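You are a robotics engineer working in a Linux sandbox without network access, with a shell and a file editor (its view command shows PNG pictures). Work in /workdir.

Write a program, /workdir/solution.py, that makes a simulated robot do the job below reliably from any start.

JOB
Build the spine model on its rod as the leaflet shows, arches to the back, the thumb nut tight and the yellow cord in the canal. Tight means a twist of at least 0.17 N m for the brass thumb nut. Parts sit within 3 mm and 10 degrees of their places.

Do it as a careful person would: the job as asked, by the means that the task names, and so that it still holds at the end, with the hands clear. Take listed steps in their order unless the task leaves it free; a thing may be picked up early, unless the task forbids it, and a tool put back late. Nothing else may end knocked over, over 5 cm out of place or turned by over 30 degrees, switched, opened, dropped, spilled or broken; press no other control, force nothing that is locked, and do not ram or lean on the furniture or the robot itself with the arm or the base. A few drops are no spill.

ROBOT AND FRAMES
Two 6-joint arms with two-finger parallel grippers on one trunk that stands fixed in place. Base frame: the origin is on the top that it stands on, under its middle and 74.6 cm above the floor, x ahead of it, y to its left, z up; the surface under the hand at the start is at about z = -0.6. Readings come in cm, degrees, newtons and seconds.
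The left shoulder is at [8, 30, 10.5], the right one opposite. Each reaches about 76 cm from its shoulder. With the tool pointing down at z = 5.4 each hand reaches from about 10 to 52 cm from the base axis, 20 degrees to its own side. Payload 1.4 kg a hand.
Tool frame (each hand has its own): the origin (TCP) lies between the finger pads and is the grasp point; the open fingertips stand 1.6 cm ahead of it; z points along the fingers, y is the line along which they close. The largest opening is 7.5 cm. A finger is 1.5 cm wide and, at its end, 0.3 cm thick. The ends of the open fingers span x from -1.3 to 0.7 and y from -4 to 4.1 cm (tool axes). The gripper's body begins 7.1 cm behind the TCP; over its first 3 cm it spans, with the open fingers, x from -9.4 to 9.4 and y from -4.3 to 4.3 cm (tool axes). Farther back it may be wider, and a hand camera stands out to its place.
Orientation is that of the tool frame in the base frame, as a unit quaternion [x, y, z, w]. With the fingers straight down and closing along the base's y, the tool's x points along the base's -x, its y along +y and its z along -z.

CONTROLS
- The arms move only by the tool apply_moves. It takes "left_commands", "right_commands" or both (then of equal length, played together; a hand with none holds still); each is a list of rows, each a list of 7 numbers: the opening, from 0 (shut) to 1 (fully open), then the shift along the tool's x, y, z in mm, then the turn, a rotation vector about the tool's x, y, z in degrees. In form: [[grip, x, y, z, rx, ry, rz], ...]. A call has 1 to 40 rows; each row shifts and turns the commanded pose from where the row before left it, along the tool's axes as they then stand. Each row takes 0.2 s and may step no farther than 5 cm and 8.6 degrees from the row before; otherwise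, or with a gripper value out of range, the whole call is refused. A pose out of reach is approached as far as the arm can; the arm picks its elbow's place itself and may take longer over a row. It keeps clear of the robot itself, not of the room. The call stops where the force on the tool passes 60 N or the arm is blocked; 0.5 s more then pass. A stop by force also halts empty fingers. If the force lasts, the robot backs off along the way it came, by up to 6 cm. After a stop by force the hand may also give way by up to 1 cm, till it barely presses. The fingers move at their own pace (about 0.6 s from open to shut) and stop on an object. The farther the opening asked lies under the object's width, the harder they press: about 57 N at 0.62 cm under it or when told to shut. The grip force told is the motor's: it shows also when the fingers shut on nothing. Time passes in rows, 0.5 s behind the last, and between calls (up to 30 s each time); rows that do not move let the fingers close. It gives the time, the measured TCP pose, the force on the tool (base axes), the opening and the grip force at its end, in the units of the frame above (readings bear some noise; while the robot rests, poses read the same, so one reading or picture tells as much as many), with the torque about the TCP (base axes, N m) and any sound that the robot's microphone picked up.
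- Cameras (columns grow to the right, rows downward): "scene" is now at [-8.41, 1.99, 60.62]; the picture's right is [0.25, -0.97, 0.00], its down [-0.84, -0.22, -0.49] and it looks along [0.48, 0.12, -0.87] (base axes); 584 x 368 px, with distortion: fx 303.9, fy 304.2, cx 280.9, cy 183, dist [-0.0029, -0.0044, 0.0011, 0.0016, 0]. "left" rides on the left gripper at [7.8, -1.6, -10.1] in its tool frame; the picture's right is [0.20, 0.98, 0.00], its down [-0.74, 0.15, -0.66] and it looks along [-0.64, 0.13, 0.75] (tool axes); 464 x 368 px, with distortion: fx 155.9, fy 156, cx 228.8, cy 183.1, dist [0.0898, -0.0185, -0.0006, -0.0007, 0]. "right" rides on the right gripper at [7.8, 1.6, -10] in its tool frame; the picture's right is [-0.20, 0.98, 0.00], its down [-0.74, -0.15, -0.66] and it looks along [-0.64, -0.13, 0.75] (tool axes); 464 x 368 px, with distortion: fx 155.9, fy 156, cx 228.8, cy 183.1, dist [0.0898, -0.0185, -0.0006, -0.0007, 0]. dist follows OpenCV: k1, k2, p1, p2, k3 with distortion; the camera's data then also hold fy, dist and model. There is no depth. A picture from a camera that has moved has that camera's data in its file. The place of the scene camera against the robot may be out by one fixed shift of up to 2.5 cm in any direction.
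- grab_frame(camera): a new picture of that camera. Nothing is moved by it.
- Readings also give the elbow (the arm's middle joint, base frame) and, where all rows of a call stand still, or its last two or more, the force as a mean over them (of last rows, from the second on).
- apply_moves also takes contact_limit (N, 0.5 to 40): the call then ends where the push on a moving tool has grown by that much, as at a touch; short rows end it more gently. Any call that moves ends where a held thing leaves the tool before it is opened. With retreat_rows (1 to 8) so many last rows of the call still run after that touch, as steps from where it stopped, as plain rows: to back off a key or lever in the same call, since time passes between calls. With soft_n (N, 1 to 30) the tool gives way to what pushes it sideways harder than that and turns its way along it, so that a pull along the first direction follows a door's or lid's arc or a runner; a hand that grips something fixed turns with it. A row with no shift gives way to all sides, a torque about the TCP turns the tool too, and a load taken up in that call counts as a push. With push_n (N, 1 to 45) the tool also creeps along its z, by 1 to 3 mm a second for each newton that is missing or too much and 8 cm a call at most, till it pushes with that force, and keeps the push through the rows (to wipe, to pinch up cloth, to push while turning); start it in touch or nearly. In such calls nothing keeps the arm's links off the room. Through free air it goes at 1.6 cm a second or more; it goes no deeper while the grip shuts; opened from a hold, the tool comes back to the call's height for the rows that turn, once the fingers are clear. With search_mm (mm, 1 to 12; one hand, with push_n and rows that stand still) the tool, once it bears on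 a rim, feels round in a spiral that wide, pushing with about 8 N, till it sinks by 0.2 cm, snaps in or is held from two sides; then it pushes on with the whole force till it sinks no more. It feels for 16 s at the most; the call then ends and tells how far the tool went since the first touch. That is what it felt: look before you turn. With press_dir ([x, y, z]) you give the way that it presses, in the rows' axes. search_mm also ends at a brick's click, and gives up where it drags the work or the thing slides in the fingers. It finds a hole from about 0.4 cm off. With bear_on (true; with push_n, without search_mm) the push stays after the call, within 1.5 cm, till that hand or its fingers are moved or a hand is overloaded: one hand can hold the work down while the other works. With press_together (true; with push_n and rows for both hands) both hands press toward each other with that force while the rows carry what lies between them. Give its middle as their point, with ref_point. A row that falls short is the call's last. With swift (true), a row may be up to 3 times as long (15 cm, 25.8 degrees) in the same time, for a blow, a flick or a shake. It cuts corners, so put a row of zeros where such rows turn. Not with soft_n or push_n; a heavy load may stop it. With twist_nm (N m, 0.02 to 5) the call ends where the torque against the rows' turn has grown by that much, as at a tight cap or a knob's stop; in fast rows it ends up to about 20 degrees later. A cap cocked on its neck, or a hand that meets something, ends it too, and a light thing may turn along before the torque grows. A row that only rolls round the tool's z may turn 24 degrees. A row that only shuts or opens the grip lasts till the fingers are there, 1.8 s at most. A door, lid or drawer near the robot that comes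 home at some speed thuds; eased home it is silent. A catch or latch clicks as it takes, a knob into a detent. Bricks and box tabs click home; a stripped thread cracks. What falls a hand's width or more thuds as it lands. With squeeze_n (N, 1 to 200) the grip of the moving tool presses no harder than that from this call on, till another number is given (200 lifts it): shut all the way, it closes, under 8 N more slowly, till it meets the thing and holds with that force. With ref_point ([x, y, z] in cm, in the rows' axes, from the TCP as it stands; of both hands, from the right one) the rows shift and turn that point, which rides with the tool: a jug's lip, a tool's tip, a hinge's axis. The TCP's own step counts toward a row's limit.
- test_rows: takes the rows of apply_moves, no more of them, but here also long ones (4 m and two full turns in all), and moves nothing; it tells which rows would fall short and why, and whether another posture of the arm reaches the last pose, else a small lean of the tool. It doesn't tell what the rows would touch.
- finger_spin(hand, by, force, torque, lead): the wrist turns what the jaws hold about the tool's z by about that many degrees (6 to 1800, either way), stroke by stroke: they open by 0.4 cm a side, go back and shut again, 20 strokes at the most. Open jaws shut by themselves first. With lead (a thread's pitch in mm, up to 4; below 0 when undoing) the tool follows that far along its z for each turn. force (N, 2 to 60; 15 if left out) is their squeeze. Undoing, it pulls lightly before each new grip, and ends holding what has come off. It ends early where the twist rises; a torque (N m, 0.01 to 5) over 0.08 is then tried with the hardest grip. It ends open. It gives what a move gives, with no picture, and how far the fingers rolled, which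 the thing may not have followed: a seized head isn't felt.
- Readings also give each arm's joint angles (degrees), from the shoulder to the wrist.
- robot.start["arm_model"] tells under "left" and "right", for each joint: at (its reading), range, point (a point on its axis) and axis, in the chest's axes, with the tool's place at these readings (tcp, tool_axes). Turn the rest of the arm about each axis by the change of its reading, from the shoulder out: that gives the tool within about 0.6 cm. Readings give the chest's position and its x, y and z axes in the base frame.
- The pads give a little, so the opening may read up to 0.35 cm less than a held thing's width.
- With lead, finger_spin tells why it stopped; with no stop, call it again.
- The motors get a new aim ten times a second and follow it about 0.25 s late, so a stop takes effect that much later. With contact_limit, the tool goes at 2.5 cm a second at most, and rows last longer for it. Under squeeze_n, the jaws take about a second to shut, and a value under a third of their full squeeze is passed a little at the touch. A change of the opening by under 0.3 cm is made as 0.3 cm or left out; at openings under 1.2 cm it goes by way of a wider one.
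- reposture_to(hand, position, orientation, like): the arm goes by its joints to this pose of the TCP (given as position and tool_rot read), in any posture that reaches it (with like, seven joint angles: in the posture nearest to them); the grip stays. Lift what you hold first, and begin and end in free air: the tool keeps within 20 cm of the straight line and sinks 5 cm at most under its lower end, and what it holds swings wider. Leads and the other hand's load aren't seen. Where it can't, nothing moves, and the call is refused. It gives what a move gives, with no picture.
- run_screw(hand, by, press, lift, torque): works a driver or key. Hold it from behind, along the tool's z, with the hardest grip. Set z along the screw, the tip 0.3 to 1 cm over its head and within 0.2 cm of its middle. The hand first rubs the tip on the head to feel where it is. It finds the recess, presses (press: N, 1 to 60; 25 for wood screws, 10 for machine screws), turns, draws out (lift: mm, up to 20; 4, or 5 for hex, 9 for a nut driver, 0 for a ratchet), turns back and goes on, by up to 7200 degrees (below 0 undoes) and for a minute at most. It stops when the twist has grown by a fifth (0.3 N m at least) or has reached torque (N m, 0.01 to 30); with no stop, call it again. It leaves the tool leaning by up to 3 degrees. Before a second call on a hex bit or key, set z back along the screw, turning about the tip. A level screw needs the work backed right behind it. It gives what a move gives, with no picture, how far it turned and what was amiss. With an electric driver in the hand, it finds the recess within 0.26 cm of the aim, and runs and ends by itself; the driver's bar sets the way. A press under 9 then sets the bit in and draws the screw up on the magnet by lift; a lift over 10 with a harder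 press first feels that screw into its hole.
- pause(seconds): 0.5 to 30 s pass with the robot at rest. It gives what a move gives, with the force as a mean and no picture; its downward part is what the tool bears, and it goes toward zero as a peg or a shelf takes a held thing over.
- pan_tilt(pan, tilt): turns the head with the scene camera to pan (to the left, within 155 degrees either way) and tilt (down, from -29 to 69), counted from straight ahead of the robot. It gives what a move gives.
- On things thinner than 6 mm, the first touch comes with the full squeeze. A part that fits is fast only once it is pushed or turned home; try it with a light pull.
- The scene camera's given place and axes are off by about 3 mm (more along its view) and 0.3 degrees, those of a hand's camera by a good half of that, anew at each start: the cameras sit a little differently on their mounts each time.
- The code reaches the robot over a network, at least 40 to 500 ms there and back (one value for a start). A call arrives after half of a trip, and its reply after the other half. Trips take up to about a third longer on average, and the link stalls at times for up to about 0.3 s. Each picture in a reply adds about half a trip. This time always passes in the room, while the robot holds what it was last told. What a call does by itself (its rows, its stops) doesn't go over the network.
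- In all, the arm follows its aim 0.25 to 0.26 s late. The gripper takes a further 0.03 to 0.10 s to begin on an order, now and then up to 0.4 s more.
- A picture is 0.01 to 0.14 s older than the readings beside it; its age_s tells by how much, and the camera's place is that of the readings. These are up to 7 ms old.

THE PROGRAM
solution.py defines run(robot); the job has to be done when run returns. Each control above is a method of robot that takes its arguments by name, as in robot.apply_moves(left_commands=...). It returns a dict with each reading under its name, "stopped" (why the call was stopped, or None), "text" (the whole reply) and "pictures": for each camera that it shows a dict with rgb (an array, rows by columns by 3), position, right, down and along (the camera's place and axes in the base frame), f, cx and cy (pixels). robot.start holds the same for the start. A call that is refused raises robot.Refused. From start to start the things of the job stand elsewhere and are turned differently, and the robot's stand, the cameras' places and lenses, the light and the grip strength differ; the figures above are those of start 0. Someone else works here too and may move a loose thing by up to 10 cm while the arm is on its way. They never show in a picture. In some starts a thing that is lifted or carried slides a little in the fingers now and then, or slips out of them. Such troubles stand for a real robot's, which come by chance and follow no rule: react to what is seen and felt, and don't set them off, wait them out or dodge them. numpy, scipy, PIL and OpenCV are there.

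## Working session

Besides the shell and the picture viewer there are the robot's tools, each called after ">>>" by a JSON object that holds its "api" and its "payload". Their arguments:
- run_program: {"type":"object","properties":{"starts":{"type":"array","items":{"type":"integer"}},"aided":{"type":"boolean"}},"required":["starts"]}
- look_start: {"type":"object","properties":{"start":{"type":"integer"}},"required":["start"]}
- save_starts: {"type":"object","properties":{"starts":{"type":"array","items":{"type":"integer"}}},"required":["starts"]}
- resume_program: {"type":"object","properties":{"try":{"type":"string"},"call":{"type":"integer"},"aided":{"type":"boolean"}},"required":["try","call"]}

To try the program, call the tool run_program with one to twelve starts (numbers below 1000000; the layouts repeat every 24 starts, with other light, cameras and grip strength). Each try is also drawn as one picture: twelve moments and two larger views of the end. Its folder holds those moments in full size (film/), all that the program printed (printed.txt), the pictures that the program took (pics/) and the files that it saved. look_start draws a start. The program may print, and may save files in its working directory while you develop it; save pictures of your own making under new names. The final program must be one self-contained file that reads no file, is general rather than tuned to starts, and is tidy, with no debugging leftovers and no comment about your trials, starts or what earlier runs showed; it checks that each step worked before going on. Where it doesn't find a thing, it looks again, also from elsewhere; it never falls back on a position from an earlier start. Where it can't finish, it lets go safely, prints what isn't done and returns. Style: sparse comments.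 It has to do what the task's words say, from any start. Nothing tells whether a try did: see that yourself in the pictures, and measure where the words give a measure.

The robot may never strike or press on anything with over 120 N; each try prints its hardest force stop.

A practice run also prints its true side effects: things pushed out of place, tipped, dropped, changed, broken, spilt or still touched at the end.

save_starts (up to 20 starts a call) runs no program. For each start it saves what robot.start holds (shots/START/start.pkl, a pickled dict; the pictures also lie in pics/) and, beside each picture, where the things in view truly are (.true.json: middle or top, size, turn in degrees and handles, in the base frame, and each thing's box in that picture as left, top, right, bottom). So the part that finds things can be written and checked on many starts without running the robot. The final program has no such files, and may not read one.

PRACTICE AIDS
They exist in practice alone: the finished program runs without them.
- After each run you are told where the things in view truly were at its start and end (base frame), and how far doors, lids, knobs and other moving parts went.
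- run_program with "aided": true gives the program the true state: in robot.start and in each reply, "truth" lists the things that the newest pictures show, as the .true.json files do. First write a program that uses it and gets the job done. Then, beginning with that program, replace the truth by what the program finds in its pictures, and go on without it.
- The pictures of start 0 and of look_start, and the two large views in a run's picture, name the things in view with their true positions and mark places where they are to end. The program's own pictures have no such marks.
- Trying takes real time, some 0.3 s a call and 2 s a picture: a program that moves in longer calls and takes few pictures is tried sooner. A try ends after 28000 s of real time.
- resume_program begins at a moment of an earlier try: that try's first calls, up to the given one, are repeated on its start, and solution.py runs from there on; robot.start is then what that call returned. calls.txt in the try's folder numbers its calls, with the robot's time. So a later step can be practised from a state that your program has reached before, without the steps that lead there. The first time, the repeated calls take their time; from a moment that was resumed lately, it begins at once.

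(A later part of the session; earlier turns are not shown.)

View /workdir/v/a.png

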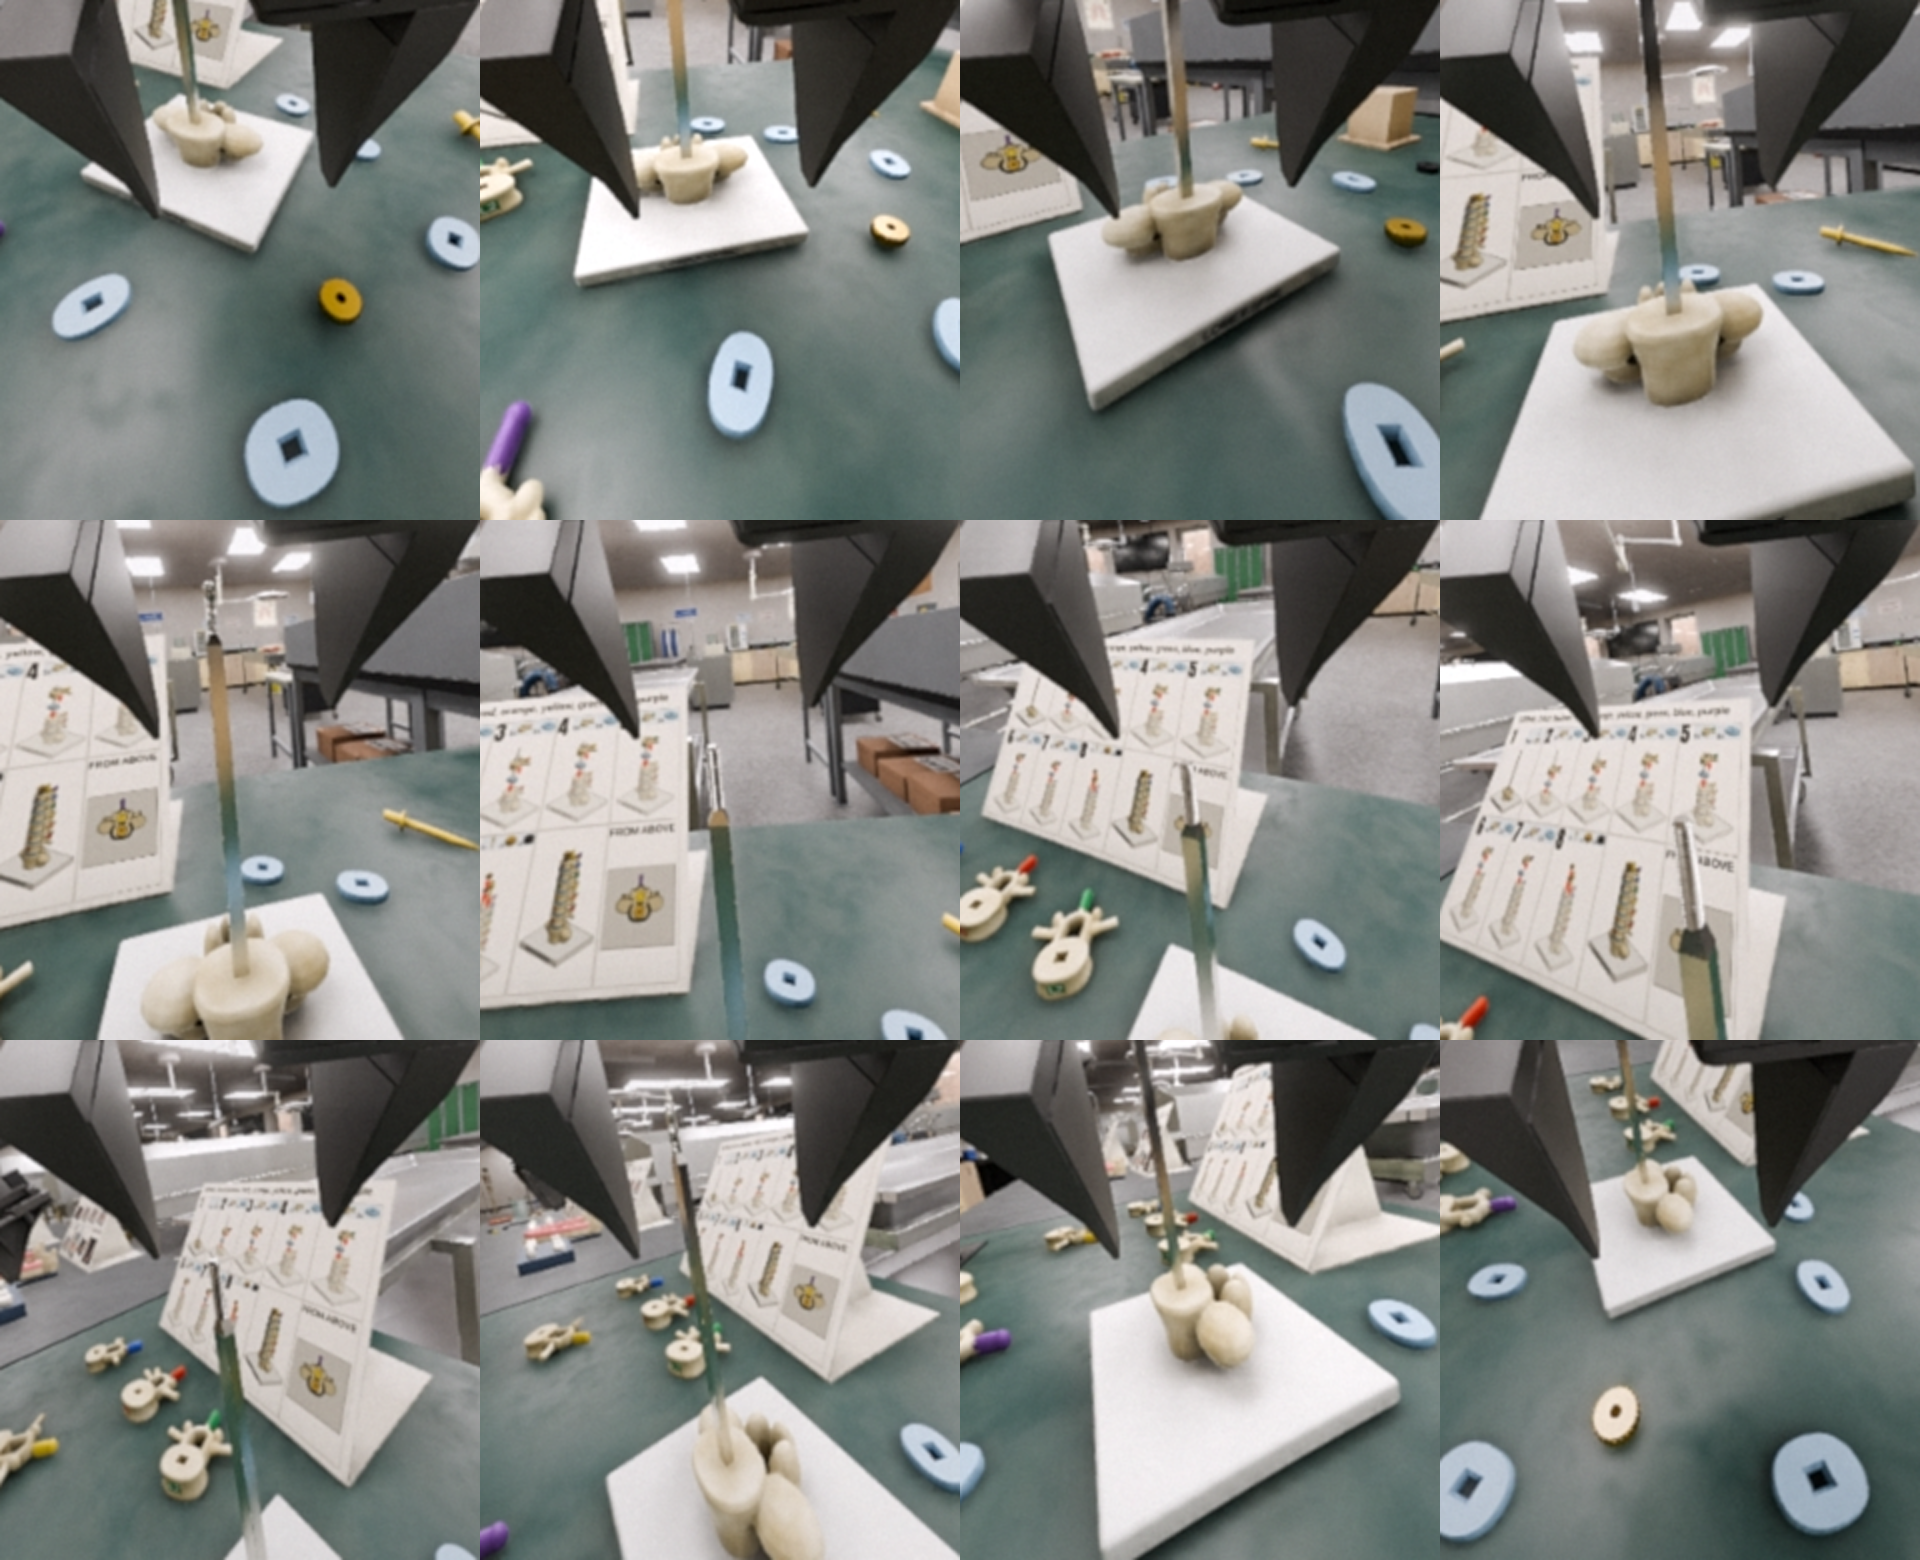

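View /workdir/v/b.png

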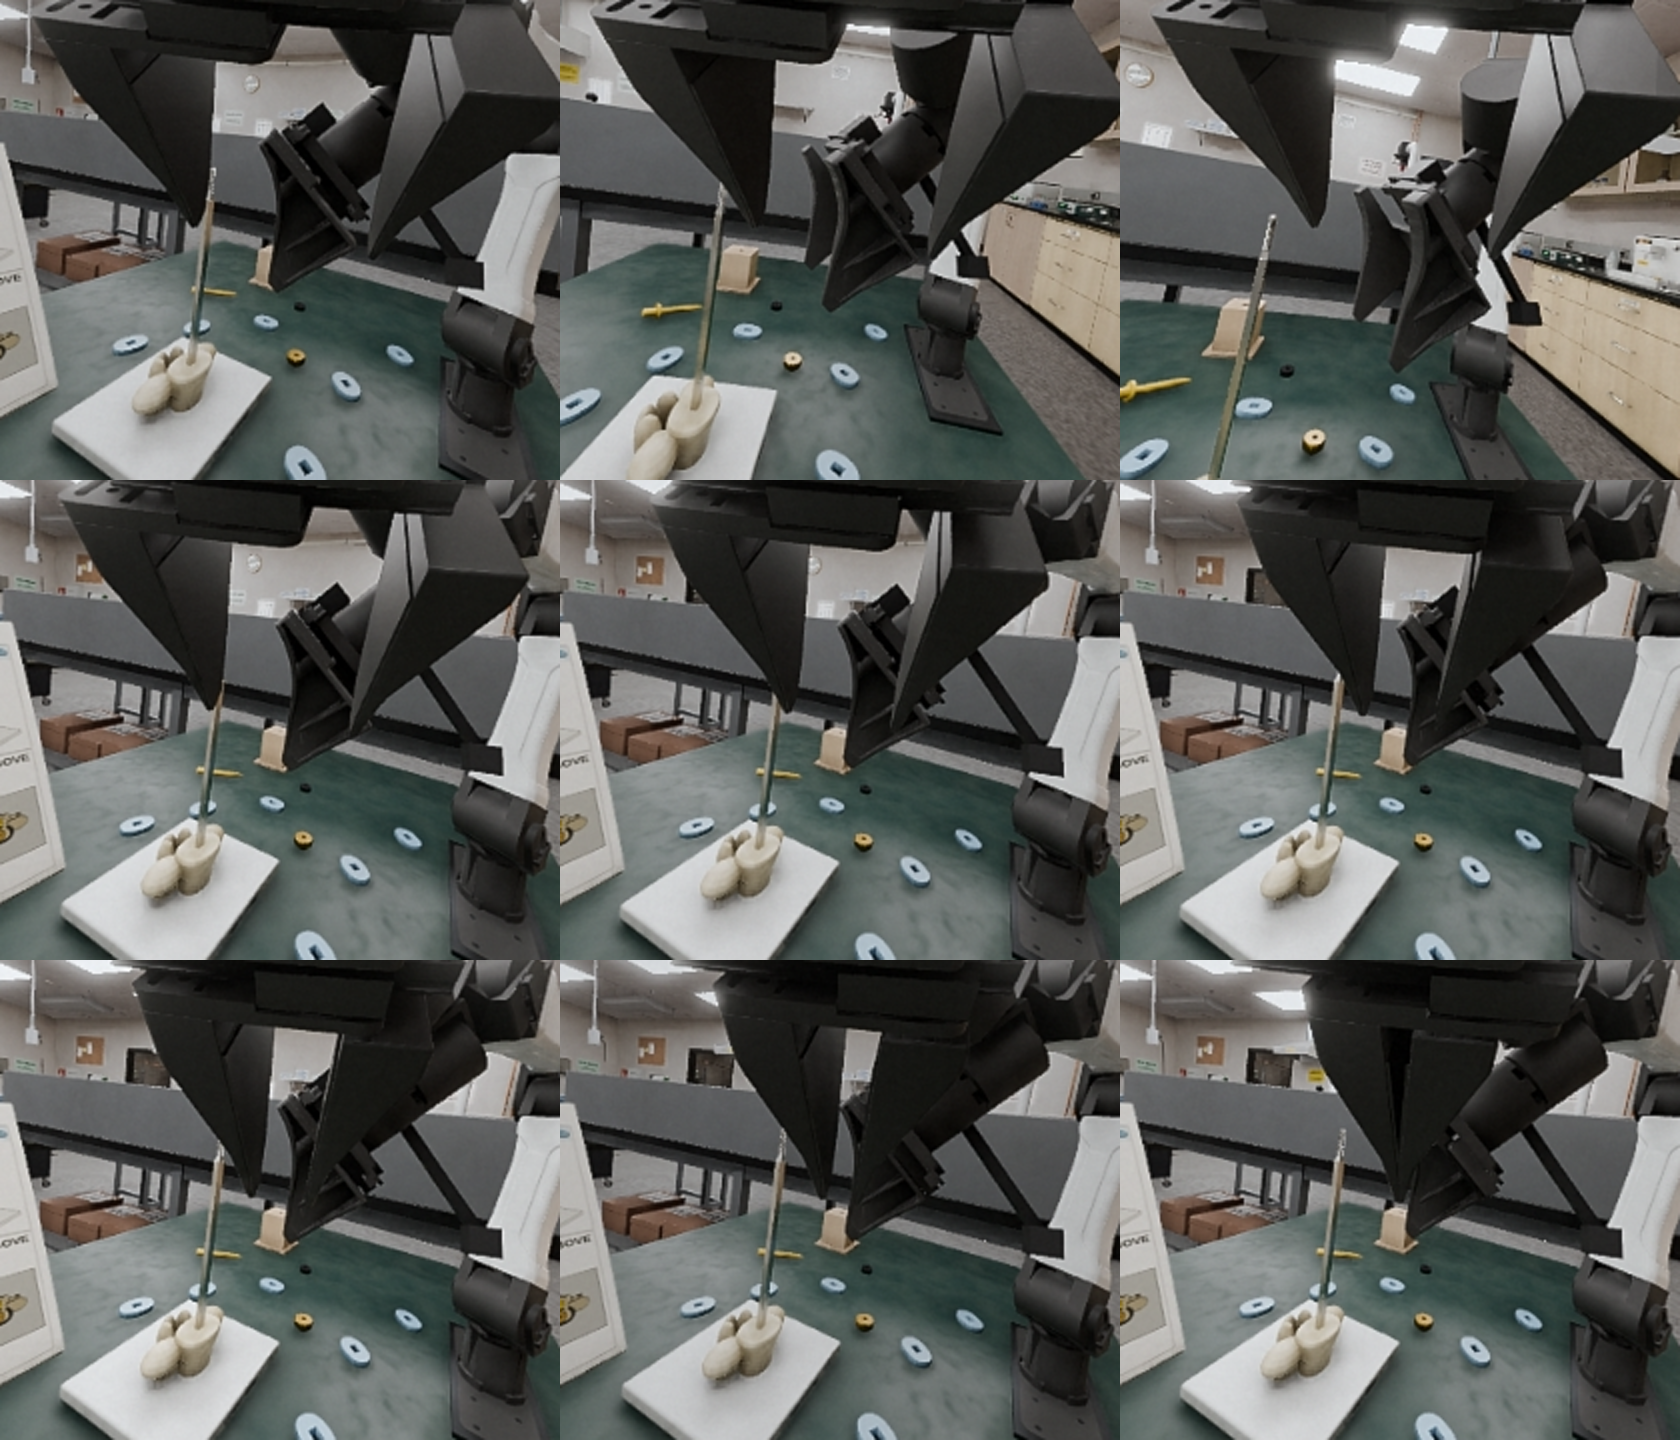

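```bash
cd /workdir && ls && ls src tools runs && wc -l src/*.py && cat src/a_geom.py
```

```text
bot0.py
e1.py
e2.py
e3.py
e4.py
e5.py
kin.py
pics
runs
shots
solution.py
src
start0
tools
v
runs:
002_start0
004_start11
005_start11
005_start35
005_start59
006_start11
006_start2
007_start11
008_start11

src:
a_geom.py
b_space.py
x_arm0.py

tools:
fitk.py
mont.py
sfm.py
u.py
w.py
  183 src/a_geom.py
   72 src/b_space.py
   59 src/x_arm0.py
  314 total
import itertools

import cv2
import numpy as np
from scipy import ndimage
from scipy.spatial.transform import Rotation

UP = np.array([0.0, 0.0, 1.0])
JOINTS = [0, 1, 3, 4, 5, 6]


def norm(v):
    return np.linalg.norm(v, axis=-1)


def unit(v):
    return v / norm(v)[..., None]


def wrap(angle, period=360.0):
    return (angle + period / 2) % period - period / 2


def vec(x, y, z):
    return np.stack(np.broadcast_arrays(x, y, z), -1).astype(float)


def heading(angle):
    return vec(np.cos(np.radians(angle)), np.sin(np.radians(angle)), 0)


def bearing(v):
    return np.degrees(np.arctan2(v[..., 1], v[..., 0]))


def apply(rot, v):
    return (rot @ np.asarray(v, float)[..., None])[..., 0]


def turn(axis, angle):
    a = np.radians(angle)
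    i, j = (axis + 1) % 3, (axis + 2) % 3
    rot = np.zeros(np.shape(a) + (3, 3))
    rot[..., axis, axis] = 1
    rot[..., i, i] = rot[..., j, j] = np.cos(a)
    rot[..., j, i] = np.sin(a)
    rot[..., i, j] = -np.sin(a)
    return rot


def from_rotvec(degrees):
    return Rotation.from_rotvec(degrees, degrees=True).as_matrix()


def to_rotvec(rot):
    return Rotation.from_matrix(rot).as_rotvec(degrees=True)


def attitude(yaw, tilt):
    """Tool axes with the fingers raised by tilt from straight down toward the heading yaw."""
    return turn(2, yaw) @ turn(1, 180.0 - np.asarray(tilt))


class Chain:
    """Kinematics of one arm, as read from the motors and as calibrated by its camera."""

    # base turn, base shift, joint offsets, sag, play of the first joint, camera turn, camera shift
    SPREAD = np.array([1, 1.5, 1, 1, .7, .7, 1, 1, 2.5, 2, 2, .1, .15, .3, .5, .1,
                       .2, .2, .2, .15, .15, .15])

    def __init__(self, start, side):
        model = start["arm_model"][side]
        points = np.array(model["point"])[JOINTS] + start["chest position"]
        axes = np.array(model["axis"])[JOINTS]
        at = np.array(model["at"])[JOINTS]
        self.low, self.high = np.array(model["range"])[JOINTS].T
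        self.mirror = -np.sign(axes[0, 2])
        self.base = vec(*points[0, :2], points[1, 2])
        fore = points[3] - points[2]
        self.crank = at[1] + at[2] - np.degrees(np.arccos(unit(fore)[2]))
        self.links = norm(np.array([points[1] - self.base, points[2] - points[1], fore,
                                    np.cross(points[4] - points[3], axes[4])]))
        self.hand = np.zeros(3)
        wrist, rot = self.nominal(at)
        self.hand = rot.T @ (np.add(model["tcp"], start["chest position"]) - wrist)
        self.cal = np.zeros(len(self.SPREAD))

    def skeleton(self, q):
        """Shoulder, elbow and both wrist points, and the tool's axes."""
        yaw = -self.mirror * q[..., 0]
        pitch = np.cumsum(q[..., 1:4], -1) - [0, self.crank, 0]
        out = heading(yaw)[..., None, :]
        a = np.radians(np.concatenate([np.full_like(q[..., :1], 90), pitch], -1))[..., None]
        points = self.base + np.cumsum(self.links[:, None] * (np.sin(a) * out + np.cos(a) * UP), -2)
        rot = (turn(2, yaw) @ turn(1, pitch[..., 2]) @ turn(0, self.mirror * (90 - q[..., 4]))
               @ turn(2, -self.mirror * q[..., 5]))
        return points, rot

    def nominal(self, q):
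        points, rot = self.skeleton(q)
        return points[..., 3, :] + apply(rot, self.hand), rot

    def nominal_joints(self, p, rot):
        wrist = p - apply(rot, self.hand) - self.base
        yaw = bearing(wrist)
        local = turn(2, -yaw) @ rot
        pitch = np.degrees(np.arctan2(local[..., 0, 2], local[..., 2, 2])) % 360
        local = turn(1, -pitch) @ local
        swing = np.degrees(np.arctan2(-local[..., 1, 2], local[..., 2, 2]))
        roll = np.degrees(np.arctan2(-local[..., 0, 1], local[..., 0, 0]))
        offset, upper, fore, drop = self.links
        r = norm(wrist[..., :2]) - offset - drop * np.sin(np.radians(pitch))
        z = wrist[..., 2] - drop * np.cos(np.radians(pitch))
        bend = np.arccos(np.clip((r * r + z * z - upper ** 2 - fore ** 2) / (2 * upper * fore), -1, 1))
        q2 = np.degrees(np.arctan2(r, z) - np.arctan2(fore * np.sin(bend), upper + fore * np.cos(bend)))
        q3 = np.degrees(bend) + self.crank
        m = self.mirror
        return np.stack([-m * yaw, q2, q3, pitch - q2 - q3, 90 - m * swing, -m * roll], -1)

    def joint_error(self, q, cal):
        points, rot = self.skeleton(q)
        yaw = -self.mirror * q[..., 0]
        reach = np.sum((points - self.base) * heading(yaw)[..., None, :], -1)
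        levers = np.diff(reach, axis=-1) * [0.33, 0.22, 0.13]
        levers[..., 2] += 0.9 * np.sum(rot[..., 2] * heading(yaw), -1)
        error = np.zeros(q.shape)
        error[..., 1:] = cal[6:11]
        error[..., 1:4] += cal[11:14] * (np.cumsum(levers[..., ::-1], -1)[..., ::-1] - [6, 5, 0])
        error[..., 4] += cal[14] * self.mirror * np.sum(rot[..., 2] * heading(yaw + 90), -1)
        return error

    def pose(self, q, play=0.0, cal=None):
        cal = self.cal if cal is None else cal
        true = q + self.joint_error(q, cal)
        true[..., 0] += cal[15] * play
        p, rot = self.nominal(true)
        lean = from_rotvec(cal[:3])
        return apply(lean, p - self.base) + self.base + cal[3:6], lean @ rot

    def joints(self, p, rot):
        lean = from_rotvec(-self.cal[:3])
        true = self.nominal_joints(apply(lean, p - self.base - self.cal[3:6]) + self.base, lean @ rot)
        return true - self.joint_error(true - self.joint_error(true, self.cal), self.cal)

    def room(self, q):
        """Degrees left to the nearest joint limit or to the stretched elbow."""
        limits = np.minimum(q - self.low, self.high - q).min(-1)
        return np.minimum(limits, (q[..., 2] - self.crank - 12) / 2)


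class Camera:
    """A pinhole camera with lens distortion at a pose."""

    def __init__(self, picture):
        self.rgb = picture["rgb"]
        self.matrix = np.array([[picture["f"], 0, picture["cx"]],
                                [0, picture.get("fy", picture["f"]), picture["cy"]], [0, 0, 1.0]])
        self.dist = np.array(picture.get("dist", np.zeros(5)), float)
        self.p = np.array(picture["position"], float)
        self.rot = Rotation.from_matrix(np.array([picture[k] for k in ("right", "down", "along")]).T).as_matrix()

    def project(self, points):
        local = (points - self.p) @ self.rot
        depth = np.maximum(local[..., 2], 0.1)
        x, y = local[..., 0] / depth, local[..., 1] / depth
        far = np.maximum(np.hypot(x, y) / 2, 1)
        x, y = x / far, y / far
        k1, k2, p1, p2 = self.dist[:4]
        r = x * x + y * y
        gain = 1 + k1 * r + k2 * r * r
        xy = np.stack([x * gain + 2 * p1 * x * y + p2 * (r + 2 * x * x),
                       y * gain + 2 * p2 * x * y + p1 * (r + 2 * y * y)], -1)
        return xy * np.minimum(far, 5)[..., None] * np.diag(self.matrix)[:2] + self.matrix[:2, 2]

    def rays(self, pixels):
        """Unit rays in the camera's own axes."""
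        xy = cv2.undistortPointsIter(np.array(pixels, float).reshape(-1, 1, 2), self.matrix, self.dist,
                                     None, None, (cv2.TERM_CRITERIA_COUNT, 20, 0))[:, 0]
        return unit(vec(*xy.T, 1))

    def on_plane(self, pixels, z):
        rays = self.rays(pixels) @ self.rot.T
        return self.p + rays * ((z - self.p[2]) / np.minimum(rays[:, 2:], -1e-3))
```

```bash
cd /workdir && cat src/b_space.py src/x_arm0.py && cat e5.py && cat tools/w.py tools/mont.py
```

```text
class Trouble(Exception):
    """A step did not go as planned; the caller may look again and retry."""


def block(centre, top, yaw=0.0, half=(0.0, 0.0), radius=0.0):
    """An upright obstacle: a rectangle with rounded corners that rises to top."""
    return [centre[0], centre[1], yaw, half[0], half[1], radius, top]


def block_distance(points, blocks):
    x, y, yaw, a, b, radius, top = np.array(blocks, np.float32).T
    points = points.astype(np.float32)
    dx, dy = points[..., :1] - x, points[..., 1:2] - y
    c, s = np.cos(np.radians(yaw)), np.sin(np.radians(yaw))
    u, v = np.maximum(abs(c * dx + s * dy) - a, 0), np.maximum(abs(c * dy - s * dx) - b, 0)
    side, above = np.sqrt(u * u + v * v) - radius, points[..., 2:] - top
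    outside = np.sqrt(np.maximum(side, 0) ** 2 + np.maximum(above, 0) ** 2)
    return (outside + np.minimum(np.maximum(side, above), 0)).min(-1)


def finger_balls(opening):
    half = opening / 2
    shape = [(-0.1, 0.15, 1.1, 0.45), (-0.4, 0.3, 0.2, 0.75), (-1.0, 0.5, -1.0, 1.1),
             (-0.8, 0.9, -3.0, 1.3), (-3.0, 0.9, -3.0, 1.4),
             (-1.0, 1.2, -5.5, 1.7), (-4.2, 1.2, -5.5, 1.8), (-7.5, 1.2, -6.6, 1.7)]
    return np.array([(x, s * (half + y), z, r) for x, y, z, r in shape for s in (-1, 1)])


def hand_balls(mirror):
    rails = [(x, y, -8.4, 1.8) for x in (-1.2, -4.4, -7.7) for y in (-3, 0, 3)]
    motor = [(-4.4, 0, -11.5, 3.2), (-4.4, 0, -16.0, 3.5)]
    camera = [(x, -mirror * y, -11.2, r) for x, y, r in ((0.5, 0.7, 0.9), (3, 1.0, 0.9), (5.5, 1.3, 0.9))]
    return np.array(rails + motor + camera + [(8.55, -mirror * 1.75, -10.9, 1.7)])


class Body:
    """An arm as a set of balls, the hand's first."""

    ARM_RADII = np.array([3.8, 4.6, 3.8, 3.5, 3.5, 4.5, 5.5, 4.2, 3.8, 3.8])

    def __init__(self, chain, opening, load=None):
        self.chain = chain
        self.load = np.zeros((0, 4)) if load is None else load
        self.tool = np.vstack([self.load, finger_balls(opening), hand_balls(chain.mirror)])
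        self.radii = np.r_[self.tool[:, 3], self.ARM_RADII]

    def centres(self, q):
        p, rot = self.chain.pose(q)
        hand = p[..., None, :] + self.tool[:, :3] @ np.swapaxes(rot, -1, -2)
        shoulder, elbow, knuckle, wrist = np.moveaxis(self.chain.skeleton(q)[0], -2, 0)
        across = heading(90 - self.chain.mirror * q[..., 0])
        motor = wrist + 6.0 * np.cross(unit(wrist - knuckle), across)
        arm = ([motor] + [knuckle + t * (elbow - knuckle) for t in np.linspace(0, 1, 6)]
               + [elbow + t * (shoulder - elbow) for t in (0.25, 0.5, 0.75)])
        return np.concatenate([hand, np.stack(arm, -2)], -2)

    def clearance(self, q, blocks, table, others=None):
        """The least gap to the table, the blocks, the robot's own frame and the other arm."""
        c, r, n = self.centres(q), self.radii, len(self.tool)
        gaps = [(block_distance(c, blocks) - r).min(-1),
                (c[..., 2] - r - table)[..., len(self.load) + 6:].min(-1)]
        base = self.chain.base
        frame = [block((0, 0), 3.0, radius=5.5), block((-2, 0), 75.0, half=(2, 0), radius=3.5)]
        for foot in (base, base * [1, -1, 1]):
            frame += [block(foot, 14.5, radius=5.0), block(foot, 1.0, half=(3.8, 10.2))]
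        gaps.append((block_distance(c[..., :-2, :], frame) - r[:-2]).min(-1) - 0.3)
        gaps.append((norm(c[..., :n, None, :] - c[..., None, -6:, :]) - r[:n, None] - r[-6:]).min((-1, -2)) - 0.5)
        if others is not None:
            gaps.append((norm(c[..., ::2, None, :] - others[:, :3]) - r[::2, None] - others[:, 3]).min((-1, -2)) - 4)
        return np.min(gaps, 0)
import pickle,time
np.set_printoptions(suppress=True,precision=2,linewidth=200)
LOG=[]
class Arm:
    FRICTION=np.array([.3,.35,.45,.5,.45,.4])
    def __init__(s,robot,side):
        s.robot=robot;s.side=side;s.chain=Chain(robot.start,side);s.grip=1.;s.play=0;s.q=None;s.read(robot.start);s.aim=s.q.copy();s.bias=np.zeros(6)
    def read(s,d):
        k=s.side;s.reply=d;q=np.array(d[k+'_joint angles'],float)[JOINTS]
        p,_=s.chain.nominal(q+np.r_[np.zeros((1,6)),np.eye(6)*.1]);J=(p[1:]-p[0]).T*10
        q=q+J.T@np.linalg.solve(J@J.T+.12*np.eye(3),d[k+'_position']-p[0])
        if s.q is not None:s.play=np.clip(s.play+(q[0]-s.q[0])/.12,-1,1)
        s.q=q;s.opening=d[k+'_opening'];s.force=np.array(d[k+'_ft_force']);s.torque=np.array(d[k+'_wrist_torque'])
    def pose(s):return s.chain.pose(s.q,s.play)
    def sync(s,q):
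        p,R=s.chain.nominal(q);s.read(s.robot.reposture_to(hand=s.side,position=p.tolist(),orientation=Rotation.from_matrix(R).as_quat().tolist()));s.aim=q.copy();s.goal=q.copy()
    def send(s,qs,tag='',**kw):
        for i in range(0,len(qs),40):
            part=np.vstack([s.aim,qs[i:i+40]]);p,R=s.chain.nominal(part);Rt=R[:-1].transpose(0,2,1)
            rows=np.c_[np.full(len(Rt),s.grip),10*apply(Rt,np.diff(p,axis=0)),to_rotvec(Rt@R[1:])]
            d=s.robot.apply_moves(**{s.side+'_commands':rows.tolist()},**kw);s.read(d);s.aim=part[-1]
            extra=[l for l in d['text'].split('\n') if not l.startswith(('clock','left_','right_','chest','head','left joints','right joints'))]
            if extra or d['stopped']:print('   !!',d['stopped'],extra)
        if tag:
            p,R=s.pose();pg,Rg=s.chain.pose(s.goal);print(f"{d['clock']:.0f} {s.side[0]} {tag} p",p,'e',p-pg,to_rotvec(R@Rg.T).round(1),'lag',(s.aim-s.q).round(1),'F',s.force,'T',s.torque,'op',s.opening,d[s.side+'_gripper_force'])
        return d
    def follow(s,qs,tag='',hold=0,**kw):
        assert s.chain.room(qs).min()>0,(s.chain.room(qs),qs[-1])
        dq=np.diff(np.vstack([s.q,qs]),axis=0);s.goal=qs[-1]
        cmd=qs+s.FRICTION*np.clip(dq/.15,-1,1)
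        return s.send(np.vstack([cmd]+[cmd[-1]]*hold),tag,**kw)
    def swing(s,p,R,tag='',**kw):
        q=s.chain.joints(np.array(p,float),R)
        for n in range(1,80):
            qs=np.linspace(s.goal,q,n+1);P,Q=s.chain.nominal(qs)
            if norm(np.diff(P,axis=0)).max()<3.8 and norm(to_rotvec(Q[1:]@Q[:-1].transpose(0,2,1))).max()<6:break
        return s.follow(qs[1:],tag,**kw)
    def line(s,p,R=None,tag='',step=2.,ang=5.,**kw):
        p0,R0=s.chain.pose(s.goal);R=R0 if R is None else R;w=to_rotvec(R@R0.T);n=int(max(norm(p-p0)/step,norm(w)/ang))+1;t=np.arange(1,n+1)[:,None]/n
        return s.follow(s.chain.joints(p0+t*(p-p0),from_rotvec(t*w)@R0),tag,**kw)
    def settle(s,tol=.06,n=6,tag=''):
        pg,Rg=s.chain.pose(s.goal)
        for i in range(n):
            if norm(s.pose()[0]-pg)<tol:break
            e=s.goal-s.q;e[0]-=s.chain.cal[15]*s.play;lag=s.aim-s.q;sg=np.sign(e)
            lead=np.maximum(lag*sg,.7*s.FRICTION)*sg
            s.send(np.where(abs(e)>.04,s.q+e+lead,s.aim)[None],tag)
    def jaws(s,cm,tag='',**kw):
        s.grip=cm/7.5;return s.send(s.aim[None],tag,**kw)
    def snap(s,name='',cam=None):
        cam=cam or s.side;d=s.robot.grab_frame(camera=cam)
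        LOG.append(dict(name=name,side=cam,pic=d['pictures'][cam],q=s.q,play=s.play,opening=s.opening,truth=d.get('truth'),all={a.side:(a.q,a.play,a.opening) for a in ARMS}));return d
ARMS=[]
def run(robot):
    ARMS.extend([Arm(robot,'left'),Arm(robot,'right')])
    try:main(robot,*ARMS)
    except Exception:
        import traceback;print(traceback.format_exc())
    pickle.dump(LOG,open('D.pkl','wb'));pickle.dump(robot.start,open('start.pkl','wb'));print(' '*3000)
def main(robot,L,R):
    import re
    tr=robot.start['truth']
    L.sync(L.chain.joints(vec(28,36,20),attitude(10,25)));R.sync(R.chain.joints(vec(30,-30,16),attitude(0,15)))
    rng=np.random.default_rng(0);out=[];t0=time.time()
    for A in (L,R):
      B=Body(A.chain,7.5);n=0
      while n<70:
        p=vec(rng.uniform(0,28),A.chain.mirror*rng.uniform(-5,55),rng.uniform(1,25) if n%3==0 else 1.5);q=A.chain.joints(p,attitude(bearing(p-A.chain.base)+rng.uniform(-100,100),rng.uniform(-30,50)))
        if A.chain.room(q)<2 or not -4<B.clearance(q,[block((200,0),0)],-20)<.5:continue
        qs=np.linspace(A.aim,q,41);p,Q=A.chain.nominal(qs);Rt=Q[:-1].transpose(0,2,1)
        rows=np.c_[np.ones(40),10*apply(Rt,np.diff(p,axis=0)),to_rotvec(Rt@Q[1:])];n+=1
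        out.append((A.side,qs,robot.test_rows(**{A.side+'_commands':rows.tolist()})['text']))
    pickle.dump(out,open('T.pkl','wb'));print('test time',time.time()-t0)
    blocks=[block((36.3,-8.7),27,radius=1),block((36.3,-8.7),5,radius=6),block((36.3,-8.7),1,half=(7.5,8.5)),block((45.9,-47.4),7.5,half=(4,4))]
    def go(A,p,T,name):
        q=A.chain.joints(np.array(p,float),T)
        if A.chain.room(q)<3 or Body(A.chain,7.5).clearance(np.linspace(A.goal,q,30),blocks,-.5).min()<1.5:print('skip',name,p);return
        A.swing(p,T,name[:6],hold=1)
        if abs(A.q-q).max()>2:A.sync(A.q)
        if name:A.snap(name)
    def around(A,t,views):
        c=np.array(t['centre']);az=bearing(c-A.chain.base)
        for dy,ti,h,back in views:go(A,c+UP*h+heading(az+dy)*back,attitude(az+dy,ti),t['name'])
    for t in tr:
        if t['name'] in('brass thumb nut','black collar') or t['centre'][:2]==[37.2,-29.9]:around(R,t,[(-50,0,4,0),(0,35,3.5,2),(0,-20,4,-1),(45,20,4,1)])
    go(R,[40,-30,10],attitude(0,20),'')
    around(R,[t for t in tr if 'cord model' in t['name']][0],[(0,35,4,2),(0,5,4,1),(-30,25,4,1),(25,15,5,1)])
    go(R,[29,-28,15],attitude(10,25),'')
    rod=vec(36.3,-8.7,0)
    for yaw,ti,z,back in ((40,10,12,14),(0,15,12,13),(-20,30,10,10),(0,45,14,6),(0,45,22,6),(10,45,30,2),(35,35,30,0),(35,50,31,-3),(60,45,30,2),(70,45,22,6),(80,40,12,7),(80,15,13,14)):
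        go(R,rod+UP*z-back*heading(yaw),attitude(yaw,ti),'stand')
    go(R,[28,-25,20],attitude(20,35),'')
    go(R,[24,-8,20],attitude(20,45),'')
    for p,yaw,ti in (([19,6,27],-70,45),([24,6,28],-95,45),([27,5,29],-105,55)):go(L,p,attitude(yaw,ti),'gripper')
    go(L,[20,6,27],attitude(-70,45),'')
    for o in (6,4.4,3,2.2,1.2,0):R.jaws(o,'jaw');L.jaws(o);R.snap('jaws');L.snap('jaws')
import sys,pickle,json,glob,os,time
sys.path.insert(0,'/workdir/src')
from a_geom import *
np.set_printoptions(suppress=True,precision=2,linewidth=170)
def mont(ims,cols,out='v/a.png'):
    H=max(i.shape[0] for i in ims);W=max(i.shape[1] for i in ims)
    M=np.zeros(((len(ims)+cols-1)//cols*H,cols*W,3),np.uint8)
    for k,i in enumerate(ims):
        if i.ndim==2:i=np.dstack([i]*3)
        M[k//cols*H:k//cols*H+i.shape[0],k%cols*W:k%cols*W+i.shape[1]]=i
    cv2.imwrite(out,M[:,:,::-1])
def warp(cam,P,img=None):
    uv=cam.project(P).astype(np.float32);return cv2.remap(cam.rgb if img is None else img,uv[...,0],uv[...,1],cv2.INTER_CUBIC)
def ld(f):return pickle.load(open(f,'rb'))
import sys, cv2, numpy as np
# usage: mont.py out cols scale files...
out=sys.argv[1]; cols=int(sys.argv[2]); s=float(sys.argv[3]); fs=sys.argv[4:]
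ims=[]
for f in fs:
    crop=None
    if ':' in f:
        f,c=f.split(':'); crop=list(map(int,c.split(',')))
    im=cv2.imread(f)
    if "scene" not in f and "pics" in f and not crop: im=im[::-1,::-1].copy()
    if crop: im=im[crop[1]:crop[3],crop[0]:crop[2]]
    im=cv2.resize(im,None,fx=s,fy=s,interpolation=cv2.INTER_CUBIC if s>1 else cv2.INTER_AREA)
    cv2.putText(im,'/'.join(f.split('/')[-3:]).replace('pics/','')[-30:],(2,12),0,0.45,(0,255,255),1)
    ims.append(im)
H=max(i.shape[0] for i in ims);W=max(i.shape[1] for i in ims)
rows=(len(ims)+cols-1)//cols
M=np.zeros((rows*H,cols*W,3),np.uint8)
for k,i in enumerate(ims): M[k//cols*H:k//cols*H+i.shape[0],k%cols*W:k%cols*W+i.shape[1]]=i
cv2.imwrite(out,M)
```

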